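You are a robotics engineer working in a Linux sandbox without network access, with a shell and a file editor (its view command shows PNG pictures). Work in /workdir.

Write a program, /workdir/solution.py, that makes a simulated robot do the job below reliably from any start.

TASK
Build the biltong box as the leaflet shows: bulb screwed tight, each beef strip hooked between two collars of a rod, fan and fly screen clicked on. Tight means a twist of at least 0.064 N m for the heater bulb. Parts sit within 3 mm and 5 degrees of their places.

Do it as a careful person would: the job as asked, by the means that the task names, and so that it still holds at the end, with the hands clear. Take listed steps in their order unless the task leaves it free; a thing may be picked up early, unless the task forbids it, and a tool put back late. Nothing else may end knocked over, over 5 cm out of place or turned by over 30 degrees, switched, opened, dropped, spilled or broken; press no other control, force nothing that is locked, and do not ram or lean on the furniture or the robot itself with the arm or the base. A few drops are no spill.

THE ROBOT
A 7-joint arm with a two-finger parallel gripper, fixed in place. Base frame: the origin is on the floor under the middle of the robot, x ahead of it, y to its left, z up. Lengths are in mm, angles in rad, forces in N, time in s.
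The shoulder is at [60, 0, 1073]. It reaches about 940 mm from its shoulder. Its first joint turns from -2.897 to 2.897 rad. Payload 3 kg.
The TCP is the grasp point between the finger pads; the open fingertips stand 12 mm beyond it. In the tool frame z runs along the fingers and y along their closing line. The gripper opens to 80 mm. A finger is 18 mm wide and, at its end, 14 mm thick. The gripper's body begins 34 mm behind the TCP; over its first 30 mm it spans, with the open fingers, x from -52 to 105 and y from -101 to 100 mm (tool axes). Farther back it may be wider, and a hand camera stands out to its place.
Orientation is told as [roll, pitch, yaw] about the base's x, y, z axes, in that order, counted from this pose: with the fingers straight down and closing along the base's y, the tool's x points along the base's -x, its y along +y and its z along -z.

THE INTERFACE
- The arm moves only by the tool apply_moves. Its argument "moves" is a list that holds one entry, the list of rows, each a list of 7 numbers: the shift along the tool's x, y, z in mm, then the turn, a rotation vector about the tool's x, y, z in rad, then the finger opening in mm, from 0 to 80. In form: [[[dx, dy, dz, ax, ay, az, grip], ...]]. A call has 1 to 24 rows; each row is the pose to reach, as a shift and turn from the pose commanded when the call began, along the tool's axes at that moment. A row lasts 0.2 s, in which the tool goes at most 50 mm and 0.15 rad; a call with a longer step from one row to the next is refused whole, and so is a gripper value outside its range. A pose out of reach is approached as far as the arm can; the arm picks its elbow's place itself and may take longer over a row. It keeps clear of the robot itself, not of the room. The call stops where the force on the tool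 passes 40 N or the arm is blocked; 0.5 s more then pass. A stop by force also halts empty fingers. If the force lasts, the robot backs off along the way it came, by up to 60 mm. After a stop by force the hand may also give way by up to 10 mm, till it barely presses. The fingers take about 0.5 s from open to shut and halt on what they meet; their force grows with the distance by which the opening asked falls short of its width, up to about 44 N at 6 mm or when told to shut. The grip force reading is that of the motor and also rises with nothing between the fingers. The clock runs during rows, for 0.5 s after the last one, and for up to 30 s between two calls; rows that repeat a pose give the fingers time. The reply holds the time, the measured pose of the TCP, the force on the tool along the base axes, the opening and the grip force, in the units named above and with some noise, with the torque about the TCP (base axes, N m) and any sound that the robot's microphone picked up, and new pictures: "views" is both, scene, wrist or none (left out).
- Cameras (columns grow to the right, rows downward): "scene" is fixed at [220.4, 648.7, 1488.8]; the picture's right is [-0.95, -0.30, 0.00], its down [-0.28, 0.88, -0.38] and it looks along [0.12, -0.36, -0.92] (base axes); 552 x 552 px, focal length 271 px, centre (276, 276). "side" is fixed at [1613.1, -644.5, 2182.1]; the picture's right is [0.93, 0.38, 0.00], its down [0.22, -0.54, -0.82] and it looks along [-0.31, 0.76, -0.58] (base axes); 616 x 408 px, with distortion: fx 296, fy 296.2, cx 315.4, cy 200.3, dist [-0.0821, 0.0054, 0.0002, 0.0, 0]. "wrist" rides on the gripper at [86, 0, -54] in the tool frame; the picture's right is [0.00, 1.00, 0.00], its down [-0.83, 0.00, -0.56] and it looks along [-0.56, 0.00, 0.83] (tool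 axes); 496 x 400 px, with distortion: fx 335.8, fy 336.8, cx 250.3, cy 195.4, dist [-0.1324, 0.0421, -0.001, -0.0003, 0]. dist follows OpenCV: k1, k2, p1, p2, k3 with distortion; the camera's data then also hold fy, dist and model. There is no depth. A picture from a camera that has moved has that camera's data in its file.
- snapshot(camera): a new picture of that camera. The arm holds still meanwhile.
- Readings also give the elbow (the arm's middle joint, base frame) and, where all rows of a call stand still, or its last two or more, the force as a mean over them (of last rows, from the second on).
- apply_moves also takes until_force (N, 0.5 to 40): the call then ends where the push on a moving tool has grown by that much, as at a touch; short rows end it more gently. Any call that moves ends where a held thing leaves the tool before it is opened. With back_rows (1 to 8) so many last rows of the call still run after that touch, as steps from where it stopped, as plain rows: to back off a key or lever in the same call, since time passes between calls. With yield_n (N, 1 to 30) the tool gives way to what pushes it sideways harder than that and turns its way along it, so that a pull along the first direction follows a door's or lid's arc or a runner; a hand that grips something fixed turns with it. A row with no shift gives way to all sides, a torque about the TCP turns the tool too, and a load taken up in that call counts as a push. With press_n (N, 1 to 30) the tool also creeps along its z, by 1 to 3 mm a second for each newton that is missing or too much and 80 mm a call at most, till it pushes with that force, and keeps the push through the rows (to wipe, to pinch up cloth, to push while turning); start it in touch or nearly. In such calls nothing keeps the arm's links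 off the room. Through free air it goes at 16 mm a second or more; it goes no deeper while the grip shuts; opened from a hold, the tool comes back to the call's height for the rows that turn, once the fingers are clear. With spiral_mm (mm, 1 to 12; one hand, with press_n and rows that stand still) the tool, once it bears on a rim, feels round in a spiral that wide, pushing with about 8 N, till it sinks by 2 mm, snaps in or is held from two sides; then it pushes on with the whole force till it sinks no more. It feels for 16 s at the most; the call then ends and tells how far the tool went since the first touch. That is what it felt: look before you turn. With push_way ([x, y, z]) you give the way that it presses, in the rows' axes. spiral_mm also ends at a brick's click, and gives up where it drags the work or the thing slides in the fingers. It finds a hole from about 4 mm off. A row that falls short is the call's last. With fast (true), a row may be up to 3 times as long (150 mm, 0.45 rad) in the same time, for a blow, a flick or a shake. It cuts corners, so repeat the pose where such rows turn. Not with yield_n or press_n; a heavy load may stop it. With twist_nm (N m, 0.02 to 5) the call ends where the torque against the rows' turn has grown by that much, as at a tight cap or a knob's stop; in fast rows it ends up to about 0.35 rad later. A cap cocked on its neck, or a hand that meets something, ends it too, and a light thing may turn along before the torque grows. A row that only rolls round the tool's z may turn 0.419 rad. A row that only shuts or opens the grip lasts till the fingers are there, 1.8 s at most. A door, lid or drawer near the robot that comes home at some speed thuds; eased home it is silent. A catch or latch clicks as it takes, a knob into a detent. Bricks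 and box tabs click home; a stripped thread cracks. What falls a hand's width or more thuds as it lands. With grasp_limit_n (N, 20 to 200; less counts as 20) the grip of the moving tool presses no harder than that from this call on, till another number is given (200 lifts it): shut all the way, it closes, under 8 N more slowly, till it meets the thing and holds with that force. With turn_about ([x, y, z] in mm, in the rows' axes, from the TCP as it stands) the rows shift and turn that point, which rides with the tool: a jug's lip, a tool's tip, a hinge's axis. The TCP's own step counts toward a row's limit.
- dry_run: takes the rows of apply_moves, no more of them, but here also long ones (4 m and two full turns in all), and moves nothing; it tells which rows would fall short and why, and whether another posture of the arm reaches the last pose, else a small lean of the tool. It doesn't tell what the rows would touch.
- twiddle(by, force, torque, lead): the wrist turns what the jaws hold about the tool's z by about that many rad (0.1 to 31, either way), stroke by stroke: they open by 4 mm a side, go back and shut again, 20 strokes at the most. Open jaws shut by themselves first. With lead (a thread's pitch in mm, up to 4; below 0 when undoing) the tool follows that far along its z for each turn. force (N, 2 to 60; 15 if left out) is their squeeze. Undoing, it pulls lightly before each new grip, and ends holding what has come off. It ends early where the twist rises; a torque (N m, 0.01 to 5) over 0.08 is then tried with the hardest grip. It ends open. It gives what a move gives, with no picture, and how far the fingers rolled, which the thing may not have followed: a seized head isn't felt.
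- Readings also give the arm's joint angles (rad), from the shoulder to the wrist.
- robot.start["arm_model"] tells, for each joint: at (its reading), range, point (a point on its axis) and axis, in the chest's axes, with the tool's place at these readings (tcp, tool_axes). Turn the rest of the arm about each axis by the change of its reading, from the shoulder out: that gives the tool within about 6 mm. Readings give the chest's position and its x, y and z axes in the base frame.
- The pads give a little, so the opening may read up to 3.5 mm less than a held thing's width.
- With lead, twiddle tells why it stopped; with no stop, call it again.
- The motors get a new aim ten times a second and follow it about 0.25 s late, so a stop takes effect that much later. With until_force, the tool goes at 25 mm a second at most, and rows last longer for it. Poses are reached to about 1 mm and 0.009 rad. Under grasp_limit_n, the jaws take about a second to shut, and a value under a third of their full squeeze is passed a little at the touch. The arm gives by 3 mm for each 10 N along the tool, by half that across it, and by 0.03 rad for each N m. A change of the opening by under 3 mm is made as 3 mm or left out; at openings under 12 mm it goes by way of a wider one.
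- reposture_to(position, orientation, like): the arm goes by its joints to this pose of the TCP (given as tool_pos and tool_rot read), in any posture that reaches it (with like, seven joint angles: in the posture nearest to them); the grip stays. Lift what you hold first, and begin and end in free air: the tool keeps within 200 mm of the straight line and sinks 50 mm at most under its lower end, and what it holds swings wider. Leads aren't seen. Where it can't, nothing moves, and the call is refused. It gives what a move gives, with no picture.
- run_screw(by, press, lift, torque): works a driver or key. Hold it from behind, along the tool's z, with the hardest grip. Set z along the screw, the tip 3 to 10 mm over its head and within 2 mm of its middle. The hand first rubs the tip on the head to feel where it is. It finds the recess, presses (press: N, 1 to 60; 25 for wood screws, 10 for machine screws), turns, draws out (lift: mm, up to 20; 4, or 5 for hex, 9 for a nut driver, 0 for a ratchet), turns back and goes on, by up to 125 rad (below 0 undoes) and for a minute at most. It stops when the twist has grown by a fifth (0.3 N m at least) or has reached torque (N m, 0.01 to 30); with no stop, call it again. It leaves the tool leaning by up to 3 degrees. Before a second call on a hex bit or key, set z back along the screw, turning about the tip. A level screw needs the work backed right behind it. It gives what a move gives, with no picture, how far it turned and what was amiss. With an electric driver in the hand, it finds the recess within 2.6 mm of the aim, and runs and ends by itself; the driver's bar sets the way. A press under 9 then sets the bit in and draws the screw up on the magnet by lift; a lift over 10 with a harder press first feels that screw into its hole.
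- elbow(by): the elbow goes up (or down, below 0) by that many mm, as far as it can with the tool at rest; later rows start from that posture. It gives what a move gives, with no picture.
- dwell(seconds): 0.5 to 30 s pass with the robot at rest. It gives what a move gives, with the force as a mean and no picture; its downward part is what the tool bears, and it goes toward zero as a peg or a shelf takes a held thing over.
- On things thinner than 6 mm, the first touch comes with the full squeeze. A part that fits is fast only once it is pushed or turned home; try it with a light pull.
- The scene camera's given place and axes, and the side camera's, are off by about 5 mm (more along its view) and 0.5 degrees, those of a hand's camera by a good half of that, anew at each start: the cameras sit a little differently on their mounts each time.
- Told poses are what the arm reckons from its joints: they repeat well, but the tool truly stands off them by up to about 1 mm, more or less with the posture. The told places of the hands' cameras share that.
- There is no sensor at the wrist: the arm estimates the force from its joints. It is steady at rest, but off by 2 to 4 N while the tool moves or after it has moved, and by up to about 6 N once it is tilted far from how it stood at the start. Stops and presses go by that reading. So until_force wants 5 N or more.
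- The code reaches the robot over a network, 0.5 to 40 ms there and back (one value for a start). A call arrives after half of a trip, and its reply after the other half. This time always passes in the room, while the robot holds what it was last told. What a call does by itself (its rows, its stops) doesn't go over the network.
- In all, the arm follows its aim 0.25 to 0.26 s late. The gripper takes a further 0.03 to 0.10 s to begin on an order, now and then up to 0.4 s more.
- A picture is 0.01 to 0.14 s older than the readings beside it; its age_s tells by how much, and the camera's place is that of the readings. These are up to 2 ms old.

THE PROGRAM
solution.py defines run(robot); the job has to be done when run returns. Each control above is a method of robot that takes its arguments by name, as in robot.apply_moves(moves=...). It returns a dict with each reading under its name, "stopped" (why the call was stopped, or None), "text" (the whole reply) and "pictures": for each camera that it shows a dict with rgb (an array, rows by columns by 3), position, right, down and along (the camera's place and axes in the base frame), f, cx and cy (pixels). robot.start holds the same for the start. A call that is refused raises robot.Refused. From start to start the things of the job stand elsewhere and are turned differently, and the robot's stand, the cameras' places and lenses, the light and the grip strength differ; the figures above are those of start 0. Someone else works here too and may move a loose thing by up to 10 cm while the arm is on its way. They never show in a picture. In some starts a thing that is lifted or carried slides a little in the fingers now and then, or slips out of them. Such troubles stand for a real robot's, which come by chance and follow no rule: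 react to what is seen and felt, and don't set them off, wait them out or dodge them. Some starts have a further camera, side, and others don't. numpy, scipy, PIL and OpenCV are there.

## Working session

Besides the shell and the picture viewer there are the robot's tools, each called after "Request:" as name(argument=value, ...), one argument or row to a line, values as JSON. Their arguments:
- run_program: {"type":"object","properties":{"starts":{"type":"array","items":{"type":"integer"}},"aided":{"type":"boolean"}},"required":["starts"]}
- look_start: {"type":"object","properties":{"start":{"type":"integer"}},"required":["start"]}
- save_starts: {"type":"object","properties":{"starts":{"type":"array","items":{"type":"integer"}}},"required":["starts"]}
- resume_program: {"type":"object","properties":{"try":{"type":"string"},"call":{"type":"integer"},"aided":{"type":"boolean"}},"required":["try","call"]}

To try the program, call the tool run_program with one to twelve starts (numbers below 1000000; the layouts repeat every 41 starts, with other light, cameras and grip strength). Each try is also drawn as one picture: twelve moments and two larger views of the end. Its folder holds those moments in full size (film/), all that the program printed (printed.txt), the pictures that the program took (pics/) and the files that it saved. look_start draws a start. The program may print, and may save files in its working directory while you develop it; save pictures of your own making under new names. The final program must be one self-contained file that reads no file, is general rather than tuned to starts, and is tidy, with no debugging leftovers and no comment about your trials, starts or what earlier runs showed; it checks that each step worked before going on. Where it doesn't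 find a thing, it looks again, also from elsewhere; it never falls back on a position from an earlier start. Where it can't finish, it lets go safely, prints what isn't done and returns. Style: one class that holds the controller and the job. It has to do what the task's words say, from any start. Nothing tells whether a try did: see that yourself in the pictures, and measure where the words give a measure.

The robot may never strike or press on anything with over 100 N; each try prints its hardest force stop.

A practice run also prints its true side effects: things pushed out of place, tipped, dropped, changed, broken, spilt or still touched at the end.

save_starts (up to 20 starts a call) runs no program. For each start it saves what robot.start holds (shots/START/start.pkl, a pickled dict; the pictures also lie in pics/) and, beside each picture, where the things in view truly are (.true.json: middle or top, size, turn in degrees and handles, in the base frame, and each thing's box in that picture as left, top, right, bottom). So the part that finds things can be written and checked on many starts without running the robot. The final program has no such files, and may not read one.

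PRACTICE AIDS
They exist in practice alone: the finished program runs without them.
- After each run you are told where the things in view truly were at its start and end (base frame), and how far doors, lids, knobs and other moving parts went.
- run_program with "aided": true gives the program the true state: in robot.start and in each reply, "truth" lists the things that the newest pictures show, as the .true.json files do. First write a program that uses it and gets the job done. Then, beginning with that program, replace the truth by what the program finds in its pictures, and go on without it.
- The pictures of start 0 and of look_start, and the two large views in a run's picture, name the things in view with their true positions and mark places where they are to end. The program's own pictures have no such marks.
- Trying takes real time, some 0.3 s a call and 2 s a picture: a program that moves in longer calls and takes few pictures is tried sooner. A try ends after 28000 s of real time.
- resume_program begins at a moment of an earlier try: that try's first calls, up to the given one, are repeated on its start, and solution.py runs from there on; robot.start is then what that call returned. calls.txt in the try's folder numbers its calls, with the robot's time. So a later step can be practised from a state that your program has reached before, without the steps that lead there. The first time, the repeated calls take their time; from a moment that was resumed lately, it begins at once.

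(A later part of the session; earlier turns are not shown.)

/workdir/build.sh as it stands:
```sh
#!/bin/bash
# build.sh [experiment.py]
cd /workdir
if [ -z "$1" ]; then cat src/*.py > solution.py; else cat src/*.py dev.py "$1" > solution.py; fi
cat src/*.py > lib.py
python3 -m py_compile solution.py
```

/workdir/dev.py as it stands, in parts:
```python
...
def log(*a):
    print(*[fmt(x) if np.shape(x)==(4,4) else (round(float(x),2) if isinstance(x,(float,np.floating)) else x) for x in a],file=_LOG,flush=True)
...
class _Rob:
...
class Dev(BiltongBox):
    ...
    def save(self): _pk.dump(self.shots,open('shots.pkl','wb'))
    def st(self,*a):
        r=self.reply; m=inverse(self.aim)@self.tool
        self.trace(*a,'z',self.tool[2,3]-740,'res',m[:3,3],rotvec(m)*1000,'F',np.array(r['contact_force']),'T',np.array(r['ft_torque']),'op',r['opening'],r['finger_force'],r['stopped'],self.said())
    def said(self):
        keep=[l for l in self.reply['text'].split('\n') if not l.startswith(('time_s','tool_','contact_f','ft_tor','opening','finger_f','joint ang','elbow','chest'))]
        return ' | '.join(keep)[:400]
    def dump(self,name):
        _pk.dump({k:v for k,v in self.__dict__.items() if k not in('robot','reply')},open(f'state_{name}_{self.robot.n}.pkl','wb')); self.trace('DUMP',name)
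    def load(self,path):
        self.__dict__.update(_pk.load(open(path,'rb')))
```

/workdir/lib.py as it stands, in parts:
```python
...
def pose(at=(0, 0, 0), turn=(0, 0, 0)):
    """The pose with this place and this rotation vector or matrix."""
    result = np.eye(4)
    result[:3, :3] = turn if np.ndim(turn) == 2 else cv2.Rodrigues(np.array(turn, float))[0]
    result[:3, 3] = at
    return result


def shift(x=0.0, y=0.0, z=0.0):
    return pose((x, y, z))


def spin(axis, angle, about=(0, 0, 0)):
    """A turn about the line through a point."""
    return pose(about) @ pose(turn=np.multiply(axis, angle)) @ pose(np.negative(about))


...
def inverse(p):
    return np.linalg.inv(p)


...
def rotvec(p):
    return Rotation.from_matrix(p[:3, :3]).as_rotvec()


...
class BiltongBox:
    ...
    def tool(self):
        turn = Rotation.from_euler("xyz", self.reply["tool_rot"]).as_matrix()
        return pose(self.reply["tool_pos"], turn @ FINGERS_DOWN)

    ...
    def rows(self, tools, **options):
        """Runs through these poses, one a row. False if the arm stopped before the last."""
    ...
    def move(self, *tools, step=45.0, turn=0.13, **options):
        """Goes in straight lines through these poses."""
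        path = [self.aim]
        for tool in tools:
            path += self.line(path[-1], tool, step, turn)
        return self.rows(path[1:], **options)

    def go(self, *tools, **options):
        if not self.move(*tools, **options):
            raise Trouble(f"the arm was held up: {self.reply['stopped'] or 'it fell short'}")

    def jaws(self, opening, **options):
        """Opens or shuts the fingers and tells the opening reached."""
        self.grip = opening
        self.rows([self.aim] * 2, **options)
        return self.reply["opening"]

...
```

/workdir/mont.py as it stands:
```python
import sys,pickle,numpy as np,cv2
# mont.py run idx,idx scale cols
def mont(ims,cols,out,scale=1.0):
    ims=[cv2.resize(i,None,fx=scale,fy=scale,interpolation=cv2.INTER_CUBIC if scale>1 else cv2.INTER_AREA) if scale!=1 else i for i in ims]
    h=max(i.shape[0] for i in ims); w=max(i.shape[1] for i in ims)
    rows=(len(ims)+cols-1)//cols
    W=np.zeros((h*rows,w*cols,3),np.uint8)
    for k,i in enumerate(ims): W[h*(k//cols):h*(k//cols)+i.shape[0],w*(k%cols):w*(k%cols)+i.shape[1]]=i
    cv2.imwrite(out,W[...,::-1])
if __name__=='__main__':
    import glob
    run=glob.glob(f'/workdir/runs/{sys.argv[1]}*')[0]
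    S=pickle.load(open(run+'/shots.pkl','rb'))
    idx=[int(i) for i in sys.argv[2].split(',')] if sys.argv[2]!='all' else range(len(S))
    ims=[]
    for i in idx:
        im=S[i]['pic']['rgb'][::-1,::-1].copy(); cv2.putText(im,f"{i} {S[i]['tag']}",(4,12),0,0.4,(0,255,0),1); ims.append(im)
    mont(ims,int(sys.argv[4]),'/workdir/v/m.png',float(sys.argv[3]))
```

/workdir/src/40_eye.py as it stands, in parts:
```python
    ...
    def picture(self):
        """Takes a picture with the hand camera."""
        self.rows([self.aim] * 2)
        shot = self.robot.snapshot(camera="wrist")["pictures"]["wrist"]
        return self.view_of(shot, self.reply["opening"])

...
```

View /workdir/v/m.png

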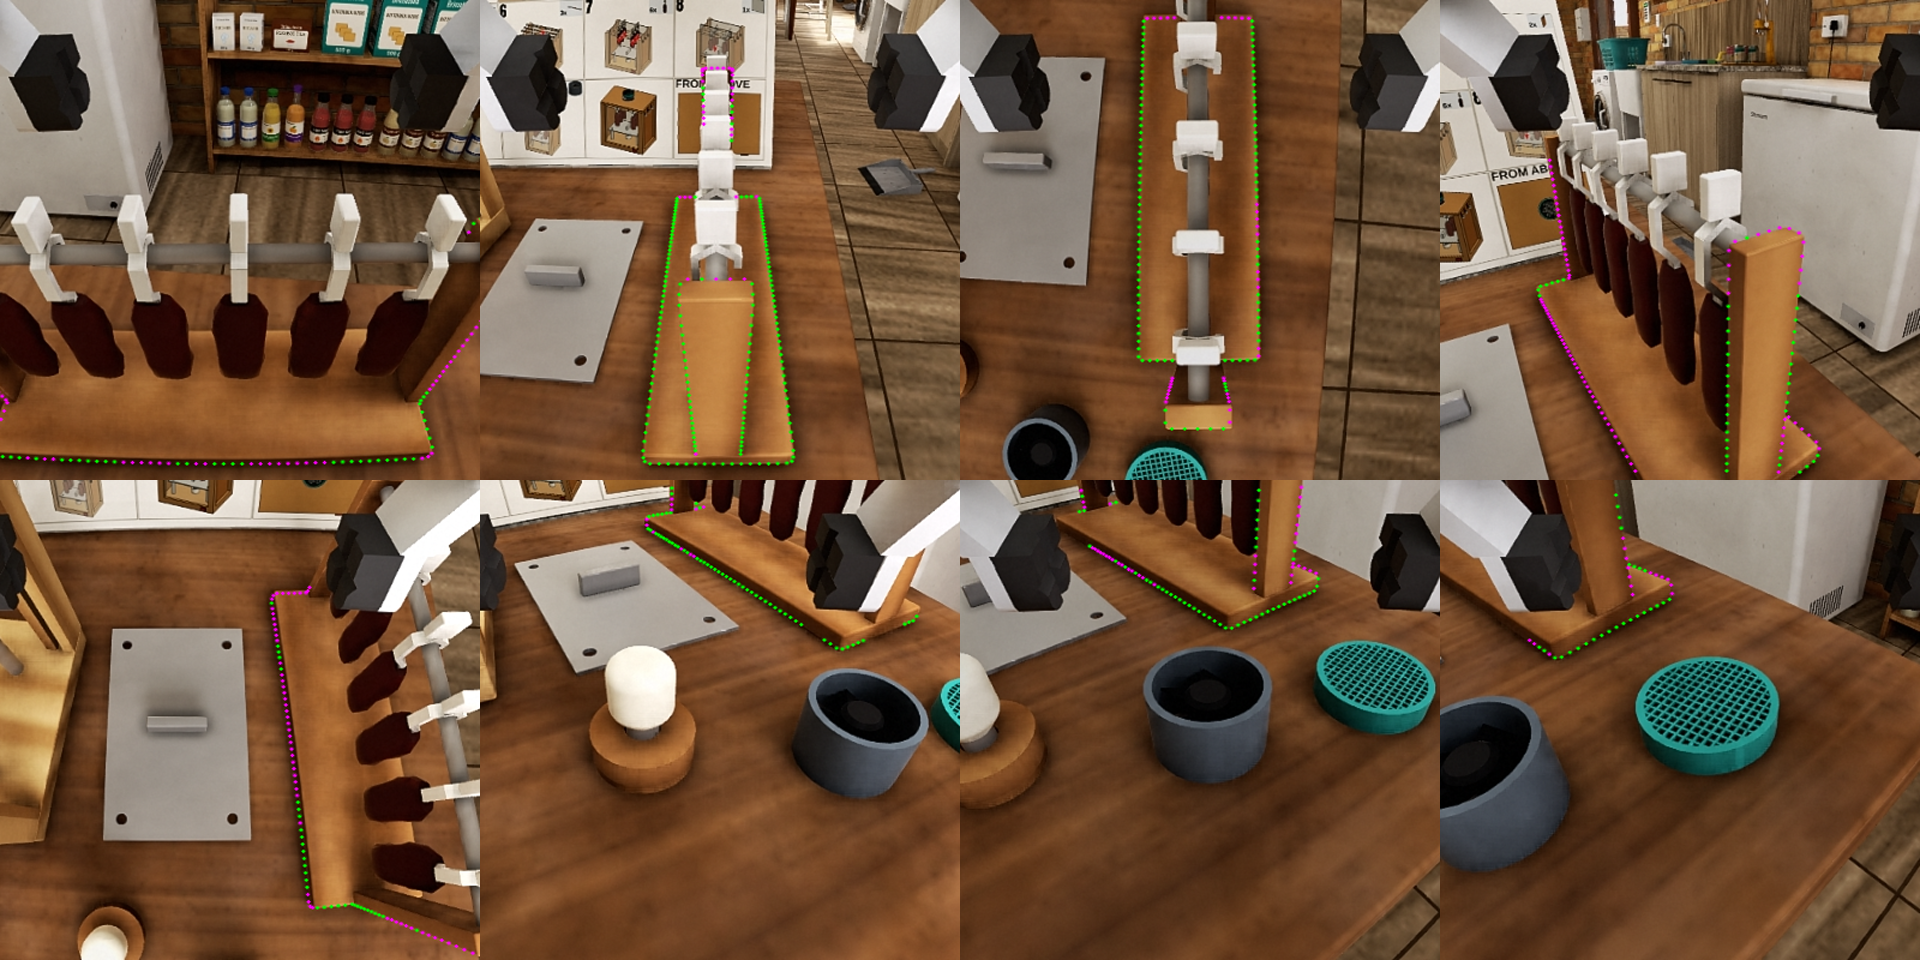

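```bash
cd /workdir && python3 mont.py 009 12,13,14,15,16,18 1 3; grep -n red runs/009_start9/log.txt; grep stand runs/009_start9/log.txt | head -3
```

```text
5:[22 p6] red [np.float32(0.24296057), np.float32(0.6041763)]
[37 p11] stand 0.61 [712.96 116.06 740.  ] yaw 50.19 z [0.0, 0.0, 1.0]
[37 p11] stand 0.25 [452.82 323.96 740.  ] yaw 128.80 z [0.0, 0.0, 1.0]
[37 p11] stand 0.25 [461.8  312.95 740.  ] yaw 128.73 z [0.0, 0.0, 1.0]
```

View /workdir/v/m.png

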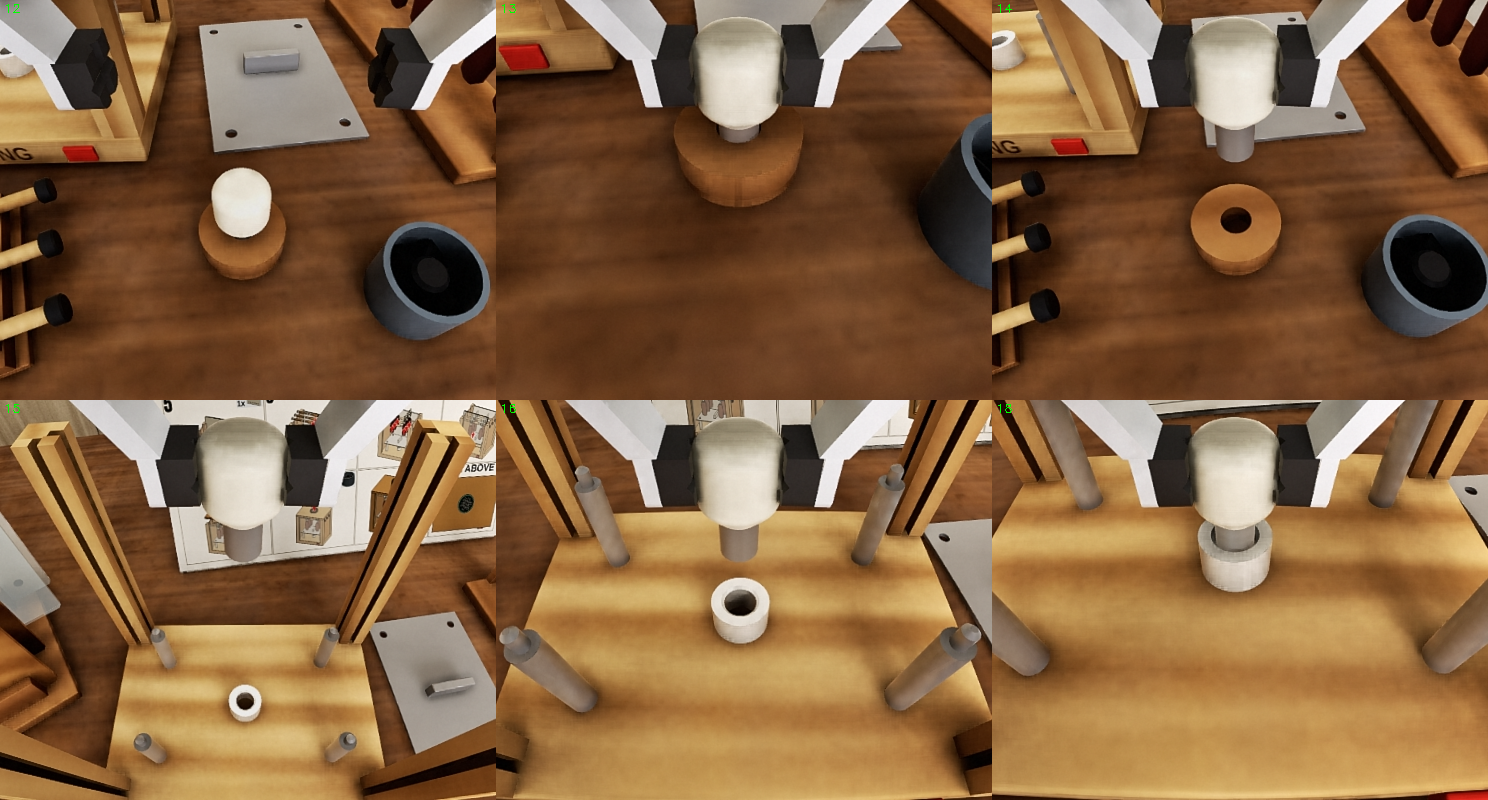

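```bash
cd /workdir && cat >> dev.py <<'EOF'
def resume(robot,pat):
    import glob
    b=Dev.__new__(Dev); b.robot=_Rob(robot); b.reply=robot.start; path=sorted(glob.glob('/workdir/runs/'+pat))[-1]; b.load(path)
    b.robot.n=int(path.split('_')[-1][:-4])
    if 'tool_pos' not in b.reply: b.reply=b.robot.dwell(seconds=0.5)
    return b
EOF
sed -i "s/keep=\[l for l in self.reply\['text'\].split('\\\\n') if not l.startswith((/keep=[l for l in self.reply['text'].split('\\\\n') if not l.startswith(('joints allow','stopped in','mean force',/" dev.py
cat > exp.py <<'EOF'
def run(robot):
    b=resume(robot,'009*/state_bulb*'); b.aim=b.tool
    try:
        F=b.place['frame']
        b.st('start'); home=b.aim
        for k in range(3):
            b.reply=b.robot.twiddle(by=0.5,force=15,torque=0.075,lead=2.0); b.st('tw',b.tool); b.aim=b.tool; b.grip=b.reply['opening']
            log(b.reply['text'])
            b.go(pose(b.aim[:3,3],home[:3,:3])); 
        b.picture()
        b.reply=b.robot.twiddle(by=3.0,force=15,torque=0.075,lead=2.0); b.st('tw',b.tool); b.aim=b.tool;  b.grip=b.reply['opening']; log(b.reply['text'])
        b.picture()
    except Trouble as e: print('TROUBLE',e,b.reply['text'][:300])
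    b.save()
EOF
./build.sh exp.py
```

```text
(no output)
```

Request:
resume_program(
  try="runs/009_start9",
  call=58,
  aided=true,
)

```text
start 9: the program ran to its end; ended at 130 s after 11 calls; force stops 0; side effects: none; picture: runs/010_start9/film.png
truly, at the start (base frame, mm): biltong box frame middle [490.0, 347.0, 852.0], turned -51.0 degrees; drip plate middle [626.0, 209.0, 749.0], turned 47.0 degrees; notched end panel middle [340.0, 519.0, 852.0], turned -15.0 degrees; notched end panel middle [350.0, 558.0, 852.0], turned -15.0 degrees; clear front panel middle [361.0, 596.0, 852.0], turned -15.0 degrees; white back panel middle [372.0, 635.0, 852.0], turned -15.0 degrees; hanging rod middle [313.0, 217.0, 758.0], turned -28.0 degrees; hanging rod middle [330.0, 248.0, 758.0], turned -28.0 degrees; hanging rod middle [347.0, 280.0, 758.0], turned -28.0 degrees; hooked beef strip middle [656.0, 48.0, 828.0], turned 50.0 degrees; hooked beef strip middle [679.0, 76.0, 828.0], turned 50.0 degrees; hooked beef strip middle [703.0, 104.0, 828.0], turned 50.0 degrees; hooked beef strip middle [727.0, 133.0, 828.0], turned 50.0 degrees; hooked beef strip middle [750.0, 161.0, 828.0], turned 50.0 degrees; hooked beef strip middle [774.0, 190.0, 828.0], turned 50.0 degrees; biltong box lid middle [161.0, 476.0, 754.0], turned -44.0 degrees
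truly, at the end (base frame, mm): biltong box frame middle [486.0, 347.0, 852.0], turned -57.0 degrees; drip plate middle [626.0, 209.0, 749.0], turned 47.0 degrees; notched end panel middle [340.0, 519.0, 852.0], turned -15.0 degrees; notched end panel middle [350.0, 558.0, 852.0], turned -15.0 degrees; white back panel middle [372.0, 635.0, 852.0], turned -15.0 degrees; hanging rod middle [313.0, 217.0, 758.0], turned -28.0 degrees; hanging rod middle [330.0, 248.0, 758.0], turned -28.0 degrees; hanging rod middle [347.0, 280.0, 758.0], turned -28.0 degrees; hooked beef strip middle [656.0, 48.0, 828.0], turned 50.0 degrees; hooked beef strip middle [679.0, 76.0, 828.0], turned 50.0 degrees; hooked beef strip middle [703.0, 104.0, 828.0], turned 50.0 degrees; hooked beef strip middle [727.0, 133.0, 828.0], turned 50.0 degrees; hooked beef strip middle [750.0, 161.0, 828.0], turned 50.0 degrees; hooked beef strip middle [774.0, 190.0, 828.0], turned 50.0 degrees; biltong box lid middle [161.0, 476.0, 754.0], turned -44.0 degrees; heater bulb middle [488.0, 348.0, 792.0], turned 43.0 degrees
```

```bash
cd /workdir && cat $(ls -d runs/* | tail -1)/log.txt | cut -c1-400 | grep -v '^joint\|^chest\|^elbow\|^contact\|^ft_\|^tool_\|^opening\|^finger'
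```

```text
[57 p-1] start z 70.0 res [ 0. -0.  0.] [ 0.  0. -0.] F [ 0.  -0.7  1.3] T [-0.02 -0.09  0.1 ] op 24.5 17.7 stopped in row 9: the force on the tool changed by as much as was asked; the commanded pose now lies on the row's line, as far along as the tool got 
[58 p-1] tw [489.9 346.8 809.6] yaw -169.69 z [0.0004, 0.0031, -1.0] z 69.6 res [ 0.8  -0.51  0.4 ] [  1.73  -0.77 499.  ] F [0.9 0.8 0.2] T [-0.17 -0.07 -0.07] op 38.5 0.1 None fingers rolled: 0.506 | strokes: 1
time_s: 80.9
mean force: [0.81, 0.77, 0.24]
strokes: 1
[60 p-1] tw [489.8 347.7 809.5] yaw -169.40 z [0.002, 0.0004, -1.0] z 69.5 res [-0.49  0.76  0.1 ] [  4.91  -0.99 494.  ] F [-0.5 -0.2  0.8] T [-0.11 -0.23  0.05] op 38.5 0.0 None fingers rolled: 0.506 | strokes: 1
time_s: 87.7
mean force: [-0.5, 0.04, 0.88]
strokes: 1
[62 p-1] tw [489.9 347.6 809.2] yaw -169.80 z [-0.0036, 0.0085, -1.0] z 69.2 res [-0.01 -0.14  0.3 ] [ -4.89   0.66 501.02] F [-0.5  0.8  1. ] T [-0.09 -0.15 -0.07] op 38.5 0.0 None fingers rolled: 0.506 | strokes: 1
time_s: 94.4
mean force: [-0.41, 0.81, 0.96]
strokes: 1
[66 p0] tw [487.4 347.8 806.1] yaw -144.88 z [-0.0154, 0.0149, -0.9998] z 66.1 res [1.83 1.71 3.1 ] [-17.06   5.17  66.07] F [-1.8  1.1  2. ] T [-0.21 -0.26 -0.15] op 38.5 0.0 None the forearm leant on something, up to 5 N | fingers rolled: 3.002 | strokes: 5
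time_s: 129.4
mean force: [-1.91, 1.1, 1.96]
the forearm leant on something, up to 5 N
strokes: 5
```

```bash
cd /workdir && cat > exp.py <<'EOF'
def run(robot):
    b=resume(robot,'009*/state_bulb*'); b.aim=b.tool
    try:
        F=b.place['frame']
        b.st('start'); home=b.aim
        b.jaws(34); b.go(home@shift(z=-8)@spin(Z,-0.3)); b.st('ready')
        for k in range(8):
            b.reply=b.robot.twiddle(by=3.0,force=15,torque=0.1,lead=2.5); b.st('tw',b.tool); b.aim=b.tool; b.grip=b.reply['opening']
            log({k:v for k,v in b.reply.items() if k not in ('text','truth','pictures','joint angles','elbow','chest position','chest axes')})
            if b.reply['fingers rolled']<2.9: break
            b.go(pose(b.aim[:3,3],(home@spin(Z,-0.3))[:3,:3])); 
        b.picture(); b.dump('tight')
    except Trouble as e: print('TROUBLE',e,b.reply['text'][:300])
    b.save()
EOF
./build.sh exp.py; cat > L <<'EOF'
#!/bin/bash
# L [n-th last] : log of last run
d=$(ls -d /workdir/runs/* | tail -${1:-1} | head -1); echo $d; cut -c1-${2:-330} $d/log.txt
EOF
chmod +x L
```

```text
(no output)
```

Request:
resume_program(
  try="runs/009_start9",
  call=58,
  aided=true,
)

```text
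start 9: the program ran to its end; ended at 119 s after 7 calls; force stops 0; side effects: none; picture: runs/011_start9/film.png
truly, at the start (base frame, mm): biltong box frame middle [490.0, 347.0, 852.0], turned -51.0 degrees; drip plate middle [626.0, 209.0, 749.0], turned 47.0 degrees; notched end panel middle [340.0, 519.0, 852.0], turned -15.0 degrees; notched end panel middle [350.0, 558.0, 852.0], turned -15.0 degrees; clear front panel middle [361.0, 596.0, 852.0], turned -15.0 degrees; white back panel middle [372.0, 635.0, 852.0], turned -15.0 degrees; hanging rod middle [313.0, 217.0, 758.0], turned -28.0 degrees; hanging rod middle [330.0, 248.0, 758.0], turned -28.0 degrees; hanging rod middle [347.0, 280.0, 758.0], turned -28.0 degrees; hooked beef strip middle [656.0, 48.0, 828.0], turned 50.0 degrees; hooked beef strip middle [679.0, 76.0, 828.0], turned 50.0 degrees; hooked beef strip middle [703.0, 104.0, 828.0], turned 50.0 degrees; hooked beef strip middle [727.0, 133.0, 828.0], turned 50.0 degrees; hooked beef strip middle [750.0, 161.0, 828.0], turned 50.0 degrees; hooked beef strip middle [774.0, 190.0, 828.0], turned 50.0 degrees; biltong box lid middle [161.0, 476.0, 754.0], turned -44.0 degrees
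truly, at the end (base frame, mm): biltong box frame middle [479.0, 349.0, 852.0], turned -60.0 degrees; drip plate middle [626.0, 209.0, 749.0], turned 47.0 degrees; notched end panel middle [340.0, 519.0, 852.0], turned -15.0 degrees; notched end panel middle [350.0, 558.0, 852.0], turned -15.0 degrees; white back panel middle [372.0, 635.0, 852.0], turned -15.0 degrees; hanging rod middle [313.0, 217.0, 758.0], turned -28.0 degrees; hanging rod middle [330.0, 248.0, 758.0], turned -28.0 degrees; hanging rod middle [347.0, 280.0, 758.0], turned -28.0 degrees; hooked beef strip middle [656.0, 48.0, 828.0], turned 50.0 degrees; hooked beef strip middle [679.0, 76.0, 828.0], turned 50.0 degrees; hooked beef strip middle [703.0, 104.0, 828.0], turned 50.0 degrees; hooked beef strip middle [727.0, 133.0, 828.0], turned 50.0 degrees; hooked beef strip middle [750.0, 161.0, 828.0], turned 50.0 degrees; hooked beef strip middle [774.0, 190.0, 828.0], turned 50.0 degrees; biltong box lid middle [161.0, 476.0, 754.0], turned -44.0 degrees; heater bulb middle [481.0, 350.0, 793.0], turned 62.0 degrees
```

```bash
cd /workdir && ./L 1 500
```

```text
/workdir/runs/011_start9
[57 p-1] start z 70.0 res [ 0. -0.  0.] [ 0.  0. -0.] F [ 0.  -0.7  1.3] T [-0.02 -0.09  0.1 ] op 24.5 17.7 stopped in row 9: the force on the tool changed by as much as was asked; the commanded pose now lies on the row's line, as far along as the tool got 
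[59 p-1] ready z 77.4 res [0.84 0.41 0.6 ] [ 3.22  2.1  -7.  ] F [-0.8  0.   0.9] T [-0.15 -0.32 -0.02] op 34.6 0.0 None 
[60 p-1] tw [486.7 350.7 815.6] yaw -176.22 z [-0.0056, 0.0087, -0.9999] z 75.6 res [-0.55  4.6   2.42] [ -6.23   1.94 913.03] F [-1.4 -0.7  1.8] T [-0.07 -0.04 -0.07] op 36.5 0.0 None fingers rolled: 3.002 | strokes: 5
{'stopped': None, 'time_s': 102.7, 'tool_pos': [486.7, 350.7, 815.6], 'tool_rot': [0.009, 0.005, 0.066], 'contact_force': [-1.4, -0.7, 1.8], 'mean force': [-1.68, -1.16, 1.95], 'ft_torque': [-0.07, -0.04, -0.07], 'opening': 36.5, 'finger_force': 0.0, 'fingers rolled': 3.002, 'strokes': 5}
[62 p-1] tw [483.3 348.8 814.3] yaw 159.37 z [-0.007, 0.0155, -0.9999] z 74.3 res [3.48 1.76 1.29] [ -13.38    2.57 1339.06] F [ 0.1  0.5 -0.9] T [-0.34  0.03 -0.22] op 36.5 0.1 the twist at the wrist rose to the torque asked for fingers rolled: 1.1 | strokes: 3 | stopped: the twist at the wrist rose to the torque asked for
{'stopped': 'the twist at the wrist rose to the torque asked for', 'time_s': 118.4, 'tool_pos': [483.3, 348.8, 814.3], 'tool_rot': [0.012, 0.012, -0.36], 'contact_force': [0.1, 0.5, -0.9], 'mean force': [0.09, 0.51, -0.9], 'ft_torque': [-0.34, 0.03, -0.22], 'opening': 36.5, 'finger_force': 0.1, 'fingers rolled': 1.1, 'strokes': 3}
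[64 p0] DUMP tight
```

```bash
cd /workdir && cat > exp.py <<'EOF'
def run(robot):
    b=resume(robot,'009*/state_bulb*'); b.aim=b.tool
    def bulb():
        b.rows([b.aim]*2,views='wrist')
        return [(t['centre'],t['yaw']) for t in b.reply['truth'] if 'bulb' in t['name'] or 'frame' in t['name']]
    try:
        home=b.aim
        b.jaws(34); home=home@shift(z=-6); b.go(home@spin(Z,-0.3)); b.st('ready')
        hits=0
        for k in range(26):
            b.jaws(0)
            ok=b.move(home@shift(z=1.0 if k<3 else 0.2)@spin(Z,0.3),turn=0.1,twist_nm=0.1); b.st(k,ok,rotvec(inverse(home)@b.tool)[2])
            if not ok or k%3==0: log(bulb())
            hits+=not ok
            b.jaws(34); b.go(home@spin(Z,-0.3),turn=0.3)
            if hits==3: break
        b.picture(); b.dump('tight')
    except Trouble as e: print('TROUBLE',e,b.reply['text'][:300])
    b.save()
EOF
./build.sh exp.py
```

```text
(no output)
```

Request:
resume_program(
  try="runs/009_start9",
  call=58,
  aided=true,
)

```text
start 9: the program crashed; ended at 82 s after 5 calls; force stops 0; side effects: wj heater is still touched; picture: runs/012_start9/film.png
truly, at the start (base frame, mm): biltong box frame middle [490.0, 347.0, 852.0], turned -51.0 degrees; drip plate middle [626.0, 209.0, 749.0], turned 47.0 degrees; notched end panel middle [340.0, 519.0, 852.0], turned -15.0 degrees; notched end panel middle [350.0, 558.0, 852.0], turned -15.0 degrees; clear front panel middle [361.0, 596.0, 852.0], turned -15.0 degrees; white back panel middle [372.0, 635.0, 852.0], turned -15.0 degrees; hanging rod middle [313.0, 217.0, 758.0], turned -28.0 degrees; hanging rod middle [330.0, 248.0, 758.0], turned -28.0 degrees; hanging rod middle [347.0, 280.0, 758.0], turned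 -28.0 degrees; hooked beef strip middle [656.0, 48.0, 828.0], turned 50.0 degrees; hooked beef strip middle [679.0, 76.0, 828.0], turned 50.0 degrees; hooked beef strip middle [703.0, 104.0, 828.0], turned 50.0 degrees; hooked beef strip middle [727.0, 133.0, 828.0], turned 50.0 degrees; hooked beef strip middle [750.0, 161.0, 828.0], turned 50.0 degrees; hooked beef strip middle [774.0, 190.0, 828.0], turned 50.0 degrees; biltong box lid middle [161.0, 476.0, 754.0], turned -44.0 degrees
truly, at the end (base frame, mm): biltong box frame middle [490.0, 347.0, 852.0], turned -51.0 degrees; drip plate middle [626.0, 209.0, 749.0], turned 47.0 degrees; notched end panel middle [340.0, 519.0, 852.0], turned -15.0 degrees; notched end panel middle [350.0, 558.0, 852.0], turned -15.0 degrees; white back panel middle [372.0, 635.0, 852.0], turned -15.0 degrees; hanging rod middle [313.0, 217.0, 758.0], turned -28.0 degrees; hanging rod middle [330.0, 248.0, 758.0], turned -28.0 degrees; hanging rod middle [347.0, 280.0, 758.0], turned -28.0 degrees; hooked beef strip middle [656.0, 48.0, 828.0], turned 50.0 degrees; hooked beef strip middle [679.0, 76.0, 828.0], turned 50.0 degrees; hooked beef strip middle [703.0, 104.0, 828.0], turned 50.0 degrees; hooked beef strip middle [727.0, 133.0, 828.0], turned 50.0 degrees; hooked beef strip middle [750.0, 161.0, 828.0], turned 50.0 degrees; hooked beef strip middle [774.0, 190.0, 828.0], turned 50.0 degrees; biltong box lid middle [161.0, 476.0, 754.0], turned -44.0 degrees; heater bulb middle [491.0, 348.0, 794.0], turned -67.0 degrees
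Traceback (most recent call last):
AttributeError: 'list' object has no attribute 'shape'

During handling of the above exception, another exception occurred:

Traceback (most recent call last):
  File "solution.py", line 735, in run
    if not ok or k%3==0: log(bulb())
                         ~~~^^^^^^^^
  File "solution.py", line 690, in log
    print(*[fmt(x) if np.shape(x)==(4,4) else (round(float(x),2) if isinstance(x,(float,np.floating)) else x) for x in a],file=_LOG,flush=True)
                      ~~~~~~~~^^^
ValueError: setting an array element with a sequence. The requested array has an inhomogeneous shape after 2 dimensions. The detected shape was (2, 2) + inhomogeneous part.
```

```bash
cd /workdir && ./L 1 260
```

```text
/workdir/runs/012_start9
[59 p-1] ready z 76.0 res [0.04 0.1  0.  ] [ 3.22  2.1  -6.  ] F [-0.7  0.2  0.4] T [-0.13 -0.25 -0.03] op 34.6 0.0 None 
[61 p-1] 0 False 0.13 z 75.9 res [0. 0. 0.] [ 0. -0.  0.] F [-0.5  1.2  0.6] T [-0.11 -0.03  0.  ] op 23.8 18.4 stopped in row 6: the torque grew by the amount asked; the commanded pose is now the measured one 
```

```bash
cd /workdir && sed -i 's/fmt(x) if np.shape(x)==(4,4)/fmt(x) if getattr(x,"shape",0)==(4,4)/' dev.py && cat > exp.py <<'EOF'
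def run(robot):
    b=resume(robot,'009*/state_bulb*'); b.aim=b.tool
    def bulb():
        b.rows([b.aim]*2,views='wrist')
        return [(t['centre'],t['yaw']) for t in b.reply['truth'] if 'bulb' in t['name'] or 'frame' in t['name']]
    def st(*a): log(*a,'ang',rotvec(inverse(home)@b.tool)[2],'z',b.tool[2,3]-740,b.reply['contact_force'],b.reply['ft_torque'],b.said())
    try:
        home=b.aim
        b.jaws(34); home=home@shift(z=-6); b.go(home@spin(Z,-0.3)); 
        for tw in (0.05,0.1,0.15,0.2):
          for turn in (0.05,0.2):
            st('air',tw,turn,b.move(home@spin(Z,0.3),turn=turn,twist_nm=tw)); b.go(home@spin(Z,-0.3),turn=0.3); 
        st('back')
        hits=0
        for k in range(22):
            b.jaws(0)
            ok=b.move(home@shift(z=1.0 if k<3 else 0.2)@spin(Z,0.3),turn=0.1,twist_nm=0.25); st(k,ok)
            if not ok or k%3==0: log(bulb())
            hits+=not ok
            b.jaws(34); b.go(home@spin(Z,-0.3),turn=0.3)
            if hits==3: break
        b.picture(); b.dump('tight')
    except Trouble as e: print('TROUBLE',e,b.reply['text'][:300])
    b.save()
EOF
./build.sh exp.py
```

```text
(no output)
```

Request:
resume_program(
  try="runs/009_start9",
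  call=58,
  aided=true,
)

```text
start 9: the program ran to its end; ended at 198 s after 96 calls; force stops 0; side effects: none; picture: runs/013_start9/film.png
truly, at the start (base frame, mm): biltong box frame middle [490.0, 347.0, 852.0], turned -51.0 degrees; drip plate middle [626.0, 209.0, 749.0], turned 47.0 degrees; notched end panel middle [340.0, 519.0, 852.0], turned -15.0 degrees; notched end panel middle [350.0, 558.0, 852.0], turned -15.0 degrees; clear front panel middle [361.0, 596.0, 852.0], turned -15.0 degrees; white back panel middle [372.0, 635.0, 852.0], turned -15.0 degrees; hanging rod middle [313.0, 217.0, 758.0], turned -28.0 degrees; hanging rod middle [330.0, 248.0, 758.0], turned -28.0 degrees; hanging rod middle [347.0, 280.0, 758.0], turned -28.0 degrees; hooked beef strip middle [656.0, 48.0, 828.0], turned 50.0 degrees; hooked beef strip middle [679.0, 76.0, 828.0], turned 50.0 degrees; hooked beef strip middle [703.0, 104.0, 828.0], turned 50.0 degrees; hooked beef strip middle [727.0, 133.0, 828.0], turned 50.0 degrees; hooked beef strip middle [750.0, 161.0, 828.0], turned 50.0 degrees; hooked beef strip middle [774.0, 190.0, 828.0], turned 50.0 degrees; biltong box lid middle [161.0, 476.0, 754.0], turned -44.0 degrees
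truly, at the end (base frame, mm): biltong box frame middle [490.0, 348.0, 852.0], turned -51.0 degrees; drip plate middle [626.0, 209.0, 749.0], turned 47.0 degrees; notched end panel middle [340.0, 519.0, 852.0], turned -15.0 degrees; notched end panel middle [350.0, 558.0, 852.0], turned -15.0 degrees; clear front panel middle [361.0, 596.0, 852.0], turned -15.0 degrees; white back panel middle [372.0, 635.0, 852.0], turned -15.0 degrees; hanging rod middle [313.0, 217.0, 758.0], turned -28.0 degrees; hanging rod middle [330.0, 248.0, 758.0], turned -28.0 degrees; hanging rod middle [347.0, 280.0, 758.0], turned -28.0 degrees; hooked beef strip middle [656.0, 48.0, 828.0], turned 50.0 degrees; hooked beef strip middle [679.0, 76.0, 828.0], turned 50.0 degrees; hooked beef strip middle [703.0, 104.0, 828.0], turned 50.0 degrees; hooked beef strip middle [727.0, 133.0, 828.0], turned 50.0 degrees; hooked beef strip middle [750.0, 161.0, 828.0], turned 50.0 degrees; hooked beef strip middle [774.0, 190.0, 828.0], turned 50.0 degrees; biltong box lid middle [161.0, 476.0, 754.0], turned -44.0 degrees
```

```bash
cd /workdir && ./L 1 260
```

```text
/workdir/runs/013_start9
air 0.05 0.05 False ang -0.1 z 76.1 [0.1, -0.1, 0.0] [-0.1, -0.16, 0.02] 
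air 0.05 0.2 True ang 0.3 z 76.3 [0.4, -0.7, 0.9] [-0.01, -0.17, -0.19] 
air 0.1 0.05 True ang 0.3 z 76.3 [-0.3, 0.2, 1.6] [-0.14, -0.23, -0.12] 
air 0.1 0.2 True ang 0.3 z 76.4 [-0.9, -0.8, 1.2] [-0.09, -0.09, -0.1] 
air 0.15 0.05 False ang -0.01 z 76.0 [-2.5, 1.5, 0.8] [-0.48, -0.37, -0.05] 
air 0.15 0.2 True ang 0.3 z 76.2 [-0.6, 0.5, 0.4] [-0.24, 0.05, -0.06] 
air 0.2 0.05 False ang -0.16 z 76.0 [-2.1, 1.1, 1.7] [-0.2, -0.31, 0.1] 
air 0.2 0.2 True ang 0.3 z 75.9 [-1.3, 0.2, -0.3] [-0.21, -0.3, 0.08] 
back ang -0.31 z 76.1 [0.0, 0.2, 0.4] [0.02, -0.11, 0.12] 
0 True ang 0.3 z 75.8 [-0.8, -1.1, 5.0] [-0.06, -0.32, -0.08] 
[([490.0, 347.0, 852.0], -51.0), ([491.0, 348.0, 794.0], -77.0)]
1 True ang 0.3 z 76.0 [-2.4, -0.5, 4.5] [0.24, -0.28, 0.09] 
2 True ang 0.3 z 75.4 [-0.1, -0.3, 0.2] [-0.05, -0.15, 0.05] 
3 True ang 0.3 z 75.5 [-0.9, 0.5, -0.8] [-0.09, -0.25, 0.08] 
[([490.0, 347.0, 852.0], -51.0), ([491.0, 348.0, 793.0], 179.0)]
4 True ang 0.29 z 75.2 [-0.1, -0.7, 1.7] [-0.04, -0.06, 0.05] 
5 True ang 0.3 z 75.5 [-0.9, -0.8, 0.2] [0.03, -0.06, 0.05] 
6 True ang 0.29 z 75.8 [-1.6, -0.4, 0.7] [0.25, -0.28, -0.11] 
[([490.0, 347.0, 852.0], -51.0), ([491.0, 348.0, 793.0], 76.0)]
7 False ang -0.08 z 75.7 [-1.5, -0.5, -0.4] [0.02, -0.22, 0.13] 
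[([490.0, 347.0, 852.0], -51.0), ([491.0, 348.0, 793.0], 63.0)]
8 True ang 0.31 z 75.5 [0.8, 1.5, 2.0] [-0.22, 0.11, 0.08] 
9 True ang 0.3 z 75.5 [-0.1, -1.2, 0.8] [-0.1, -0.16, -0.05] 
[([490.0, 348.0, 852.0], -51.0), ([491.0, 348.0, 792.0], -6.0)]
10 True ang 0.3 z 75.4 [-2.2, 0.0, 0.6] [-0.27, -0.3, 0.19] 
11 True ang 0.3 z 76.1 [-0.6, 1.2, -0.2] [-0.24, -0.24, 0.04] 
12 False ang 0.3 z 76.0 [-0.3, -0.8, 0.5] [0.2, -0.15, 0.15] 
[([490.0, 348.0, 852.0], -51.0), ([491.0, 348.0, 791.0], -110.0)]
13 True ang 0.3 z 75.9 [0.4, 2.4, -0.2] [-0.15, -0.1, -0.11] 
14 True ang 0.3 z 75.4 [-0.4, 0.4, 1.7] [-0.03, -0.1, -0.1] 
15 True ang 0.3 z 75.8 [-0.3, 2.3, 1.5] [-0.04, -0.2, -0.08] 
[([490.0, 348.0, 852.0], -51.0), ([491.0, 348.0, 790.0], 146.0)]
16 False ang -0.19 z 75.9 [0.1, 0.1, 0.7] [-0.18, -0.04, -0.06] 
[([490.0, 348.0, 852.0], -51.0)]
[153 p0] DUMP tight
```

```bash
cd /workdir && ls runs/013_start9/pics | tail -5; cat > exp.py <<'EOF'
def run(robot):
    b=resume(robot,'013*/state_tight*'); b.aim=b.tool
    def bulb():
        b.rows([b.aim]*2,views='wrist')
        return [(t['name'][-6:],t['centre'],t['yaw']) for t in b.reply['truth'] if 'bulb' in t['name'] or 'frame' in t['name']]
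    def st(*a): log(*a,'ang',rotvec(inverse(home)@b.tool)[2],'z',b.tool[2,3]-740,b.reply['contact_force'],b.reply['ft_torque'],b.reply['stopped'],b.said())
    try:
        home=b.aim@spin(Z,0.3)
        log(bulb())
        for k in range(4):
            b.jaws(0)
            ok=b.move(home@spin(Z,0.3),turn=0.1,twist_nm=0.25); st(k,ok)
            log(bulb())
            b.jaws(34); b.go(home@spin(Z,-0.3),turn=0.3)
        b.reply=b.robot.twiddle(by=0.4,force=15,torque=0.075,lead=2.5); b.aim=b.tool; st('tw'); log(bulb())
        b.go(home@spin(Z,-0.3),turn=0.3); b.jaws(0)
        for k in range(6):
            b.move(b.aim@spin(Z,0.1)); st('force')
        log(bulb())
        b.picture()
    except Trouble as e: print('TROUBLE',e,b.reply['text'][:300])
    b.save()
EOF
./build.sh exp.py; tail -3 runs/013_start9/calls.txt; python3 mont.py 013 0 1.3 1
```

```text
173_wrist.png
179_wrist.json
179_wrist.png
183_wrist.json
183_wrist.png
152 196.6 s apply_moves
153 197.5 s apply_moves
154 197.5 s snapshot
```

View /workdir/v/m.png

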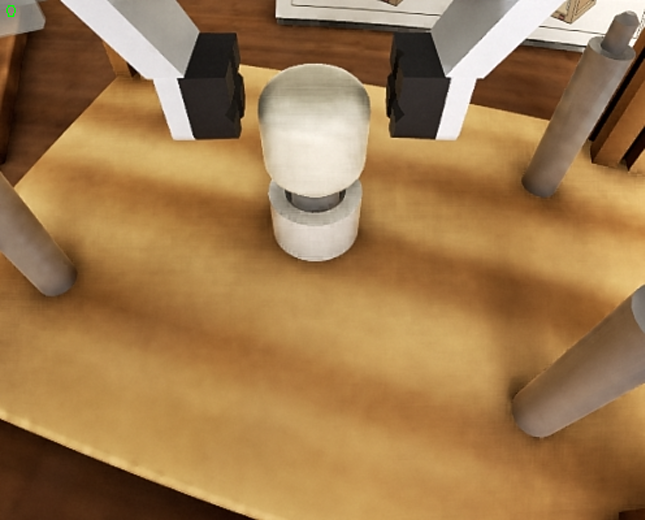

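Request:
resume_program(
  try="runs/013_start9",
  call=153,
  aided=true,
)

```text
start 9: the program ran to its end; ended at 238 s after 34 calls; force stops 0; side effects: wj heater is still touched; picture: runs/014_start9/film.png
truly, at the start (base frame, mm): biltong box frame middle [490.0, 347.0, 852.0], turned -51.0 degrees; drip plate middle [626.0, 209.0, 749.0], turned 47.0 degrees; notched end panel middle [340.0, 519.0, 852.0], turned -15.0 degrees; notched end panel middle [350.0, 558.0, 852.0], turned -15.0 degrees; clear front panel middle [361.0, 596.0, 852.0], turned -15.0 degrees; white back panel middle [372.0, 635.0, 852.0], turned -15.0 degrees; hanging rod middle [313.0, 217.0, 758.0], turned -28.0 degrees; hanging rod middle [330.0, 248.0, 758.0], turned -28.0 degrees; hanging rod middle [347.0, 280.0, 758.0], turned -28.0 degrees; hooked beef strip middle [656.0, 48.0, 828.0], turned 50.0 degrees; hooked beef strip middle [679.0, 76.0, 828.0], turned 50.0 degrees; hooked beef strip middle [703.0, 104.0, 828.0], turned 50.0 degrees; hooked beef strip middle [727.0, 133.0, 828.0], turned 50.0 degrees; hooked beef strip middle [750.0, 161.0, 828.0], turned 50.0 degrees; hooked beef strip middle [774.0, 190.0, 828.0], turned 50.0 degrees; biltong box lid middle [161.0, 476.0, 754.0], turned -44.0 degrees
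truly, at the end (base frame, mm): biltong box frame middle [490.0, 347.0, 852.0], turned -51.0 degrees; drip plate middle [626.0, 209.0, 749.0], turned 47.0 degrees; notched end panel middle [340.0, 519.0, 852.0], turned -15.0 degrees; notched end panel middle [350.0, 558.0, 852.0], turned -15.0 degrees; clear front panel middle [361.0, 596.0, 852.0], turned -15.0 degrees; white back panel middle [372.0, 635.0, 852.0], turned -15.0 degrees; hanging rod middle [313.0, 217.0, 758.0], turned -28.0 degrees; hanging rod middle [330.0, 248.0, 758.0], turned -28.0 degrees; hanging rod middle [347.0, 280.0, 758.0], turned -28.0 degrees; hooked beef strip middle [656.0, 48.0, 828.0], turned 50.0 degrees; hooked beef strip middle [679.0, 76.0, 828.0], turned 50.0 degrees; hooked beef strip middle [703.0, 104.0, 828.0], turned 50.0 degrees; hooked beef strip middle [727.0, 133.0, 828.0], turned 50.0 degrees; hooked beef strip middle [750.0, 161.0, 828.0], turned 50.0 degrees; hooked beef strip middle [774.0, 190.0, 828.0], turned 50.0 degrees; biltong box lid middle [161.0, 476.0, 754.0], turned -44.0 degrees
```

```bash
cd /workdir && ./L 1 300
```

```text
/workdir/runs/014_start9
[(' frame', [490.0, 348.0, 852.0], -51.0)]
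0 True ang 0.3 z 75.6 [-3.7, -0.2, 0.4] [-0.04, 0.05, -0.16] None 
[(' frame', [490.0, 347.0, 852.0], -51.0), ('r bulb', [491.0, 348.0, 790.0], 105.0)]
1 True ang 0.3 z 75.5 [-0.9, 2.7, 0.9] [-0.1, -0.12, -0.06] None 
[(' frame', [490.0, 347.0, 852.0], -51.0), ('r bulb', [491.0, 348.0, 790.0], 71.0)]
2 True ang 0.3 z 75.7 [-0.7, 0.4, 0.4] [-0.04, -0.09, -0.09] None 
[(' frame', [490.0, 347.0, 852.0], -51.0), ('r bulb', [491.0, 348.0, 790.0], 36.0)]
3 False ang -0.12 z 76.0 [1.3, 0.6, 1.1] [-0.31, -0.02, 0.01] stopped in row 3: the torque grew by the amount asked; the commanded pose is now the measured one 
[(' frame', [490.0, 347.0, 852.0], -51.0), ('r bulb', [491.0, 348.0, 789.0], 25.0)]
tw ang 0.1 z 75.9 [-0.6, -1.8, 0.9] [0.07, -0.11, -0.04] None fingers rolled: 0.401 | strokes: 1
[(' frame', [490.0, 347.0, 852.0], -51.0), ('r bulb', [491.0, 348.0, 789.0], 2.0)]
force ang -0.2 z 75.1 [-0.6, 0.6, 2.1] [-0.15, -0.17, 0.01] None 
force ang -0.11 z 75.1 [-0.4, 0.9, 0.8] [-0.33, -0.08, -0.23] None 
force ang -0.0 z 75.1 [-1.2, 0.0, 1.5] [-0.04, -0.34, -0.05] None 
force ang 0.1 z 75.0 [-0.2, 2.7, 2.3] [0.04, -0.08, -0.02] None 
force ang 0.2 z 75.0 [-1.4, 2.3, 1.5] [0.09, 0.02, -0.11] None 
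force ang 0.3 z 74.9 [-1.8, 2.4, 1.7] [0.1, 0.06, -0.07] None 
[(' frame', [490.0, 347.0, 852.0], -51.0), ('r bulb', [491.0, 348.0, 789.0], -33.0)]
```

```bash
cd /workdir && cat > exp.py <<'EOF'
def run(robot):
    b=resume(robot,'013*/state_tight*'); b.aim=b.tool
    def bulb():
        b.rows([b.aim]*2,views='wrist')
        return [(t['name'][-6:],t['centre'],t['yaw']) for t in b.reply['truth'] if 'bulb' in t['name'] or 'frame' in t['name']]
    def st(*a): log(*a,'ang',rotvec(inverse(home)@b.tool)[2],'z',b.tool[2,3]-740,b.reply['contact_force'],b.reply['ft_torque'],b.reply['stopped'],b.said())
    try:
        home=b.aim@spin(Z,0.3); hits=0
        for k in range(30):
            b.reply=b.robot.twiddle(by=0.58,force=15,torque=0.075,lead=2.5); b.aim=b.tool; b.grip=b.reply['opening']; st('tw',k); stop=b.reply['stopped']
            b.go(home@spin(Z,-0.3),turn=0.3)
            if stop or k%4==0: log(bulb())
            hits+=bool(stop)
            if hits==4: break
        b.dump('tight')
        b.jaws(0)
        for k in range(6):
            b.move(b.aim@spin(Z,0.1)); st('force')
            if k%2: log(bulb())
        b.picture()
    except Trouble as e: print('TROUBLE',e,b.reply['text'][:300])
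    b.save()
EOF
./build.sh exp.py
```

```text
(no output)
```

Request:
resume_program(
  try="runs/013_start9",
  call=153,
  aided=true,
)

```text
start 9: the program ran to its end; ended at 325 s after 47 calls; force stops 0; side effects: wj heater is still touched; picture: runs/015_start9/film.png
truly, at the start (base frame, mm): biltong box frame middle [490.0, 347.0, 852.0], turned -51.0 degrees; drip plate middle [626.0, 209.0, 749.0], turned 47.0 degrees; notched end panel middle [340.0, 519.0, 852.0], turned -15.0 degrees; notched end panel middle [350.0, 558.0, 852.0], turned -15.0 degrees; clear front panel middle [361.0, 596.0, 852.0], turned -15.0 degrees; white back panel middle [372.0, 635.0, 852.0], turned -15.0 degrees; hanging rod middle [313.0, 217.0, 758.0], turned -28.0 degrees; hanging rod middle [330.0, 248.0, 758.0], turned -28.0 degrees; hanging rod middle [347.0, 280.0, 758.0], turned -28.0 degrees; hooked beef strip middle [656.0, 48.0, 828.0], turned 50.0 degrees; hooked beef strip middle [679.0, 76.0, 828.0], turned 50.0 degrees; hooked beef strip middle [703.0, 104.0, 828.0], turned 50.0 degrees; hooked beef strip middle [727.0, 133.0, 828.0], turned 50.0 degrees; hooked beef strip middle [750.0, 161.0, 828.0], turned 50.0 degrees; hooked beef strip middle [774.0, 190.0, 828.0], turned 50.0 degrees; biltong box lid middle [161.0, 476.0, 754.0], turned -44.0 degrees
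truly, at the end (base frame, mm): biltong box frame middle [490.0, 347.0, 852.0], turned -51.0 degrees; drip plate middle [626.0, 209.0, 749.0], turned 47.0 degrees; notched end panel middle [340.0, 519.0, 852.0], turned -15.0 degrees; notched end panel middle [350.0, 558.0, 852.0], turned -15.0 degrees; clear front panel middle [361.0, 596.0, 852.0], turned -15.0 degrees; white back panel middle [372.0, 635.0, 852.0], turned -15.0 degrees; hanging rod middle [313.0, 217.0, 758.0], turned -28.0 degrees; hanging rod middle [330.0, 248.0, 758.0], turned -28.0 degrees; hanging rod middle [347.0, 280.0, 758.0], turned -28.0 degrees; hooked beef strip middle [656.0, 48.0, 828.0], turned 50.0 degrees; hooked beef strip middle [679.0, 76.0, 828.0], turned 50.0 degrees; hooked beef strip middle [703.0, 104.0, 828.0], turned 50.0 degrees; hooked beef strip middle [727.0, 133.0, 828.0], turned 50.0 degrees; hooked beef strip middle [750.0, 161.0, 828.0], turned 50.0 degrees; hooked beef strip middle [774.0, 190.0, 828.0], turned 50.0 degrees; biltong box lid middle [161.0, 476.0, 754.0], turned -44.0 degrees
```

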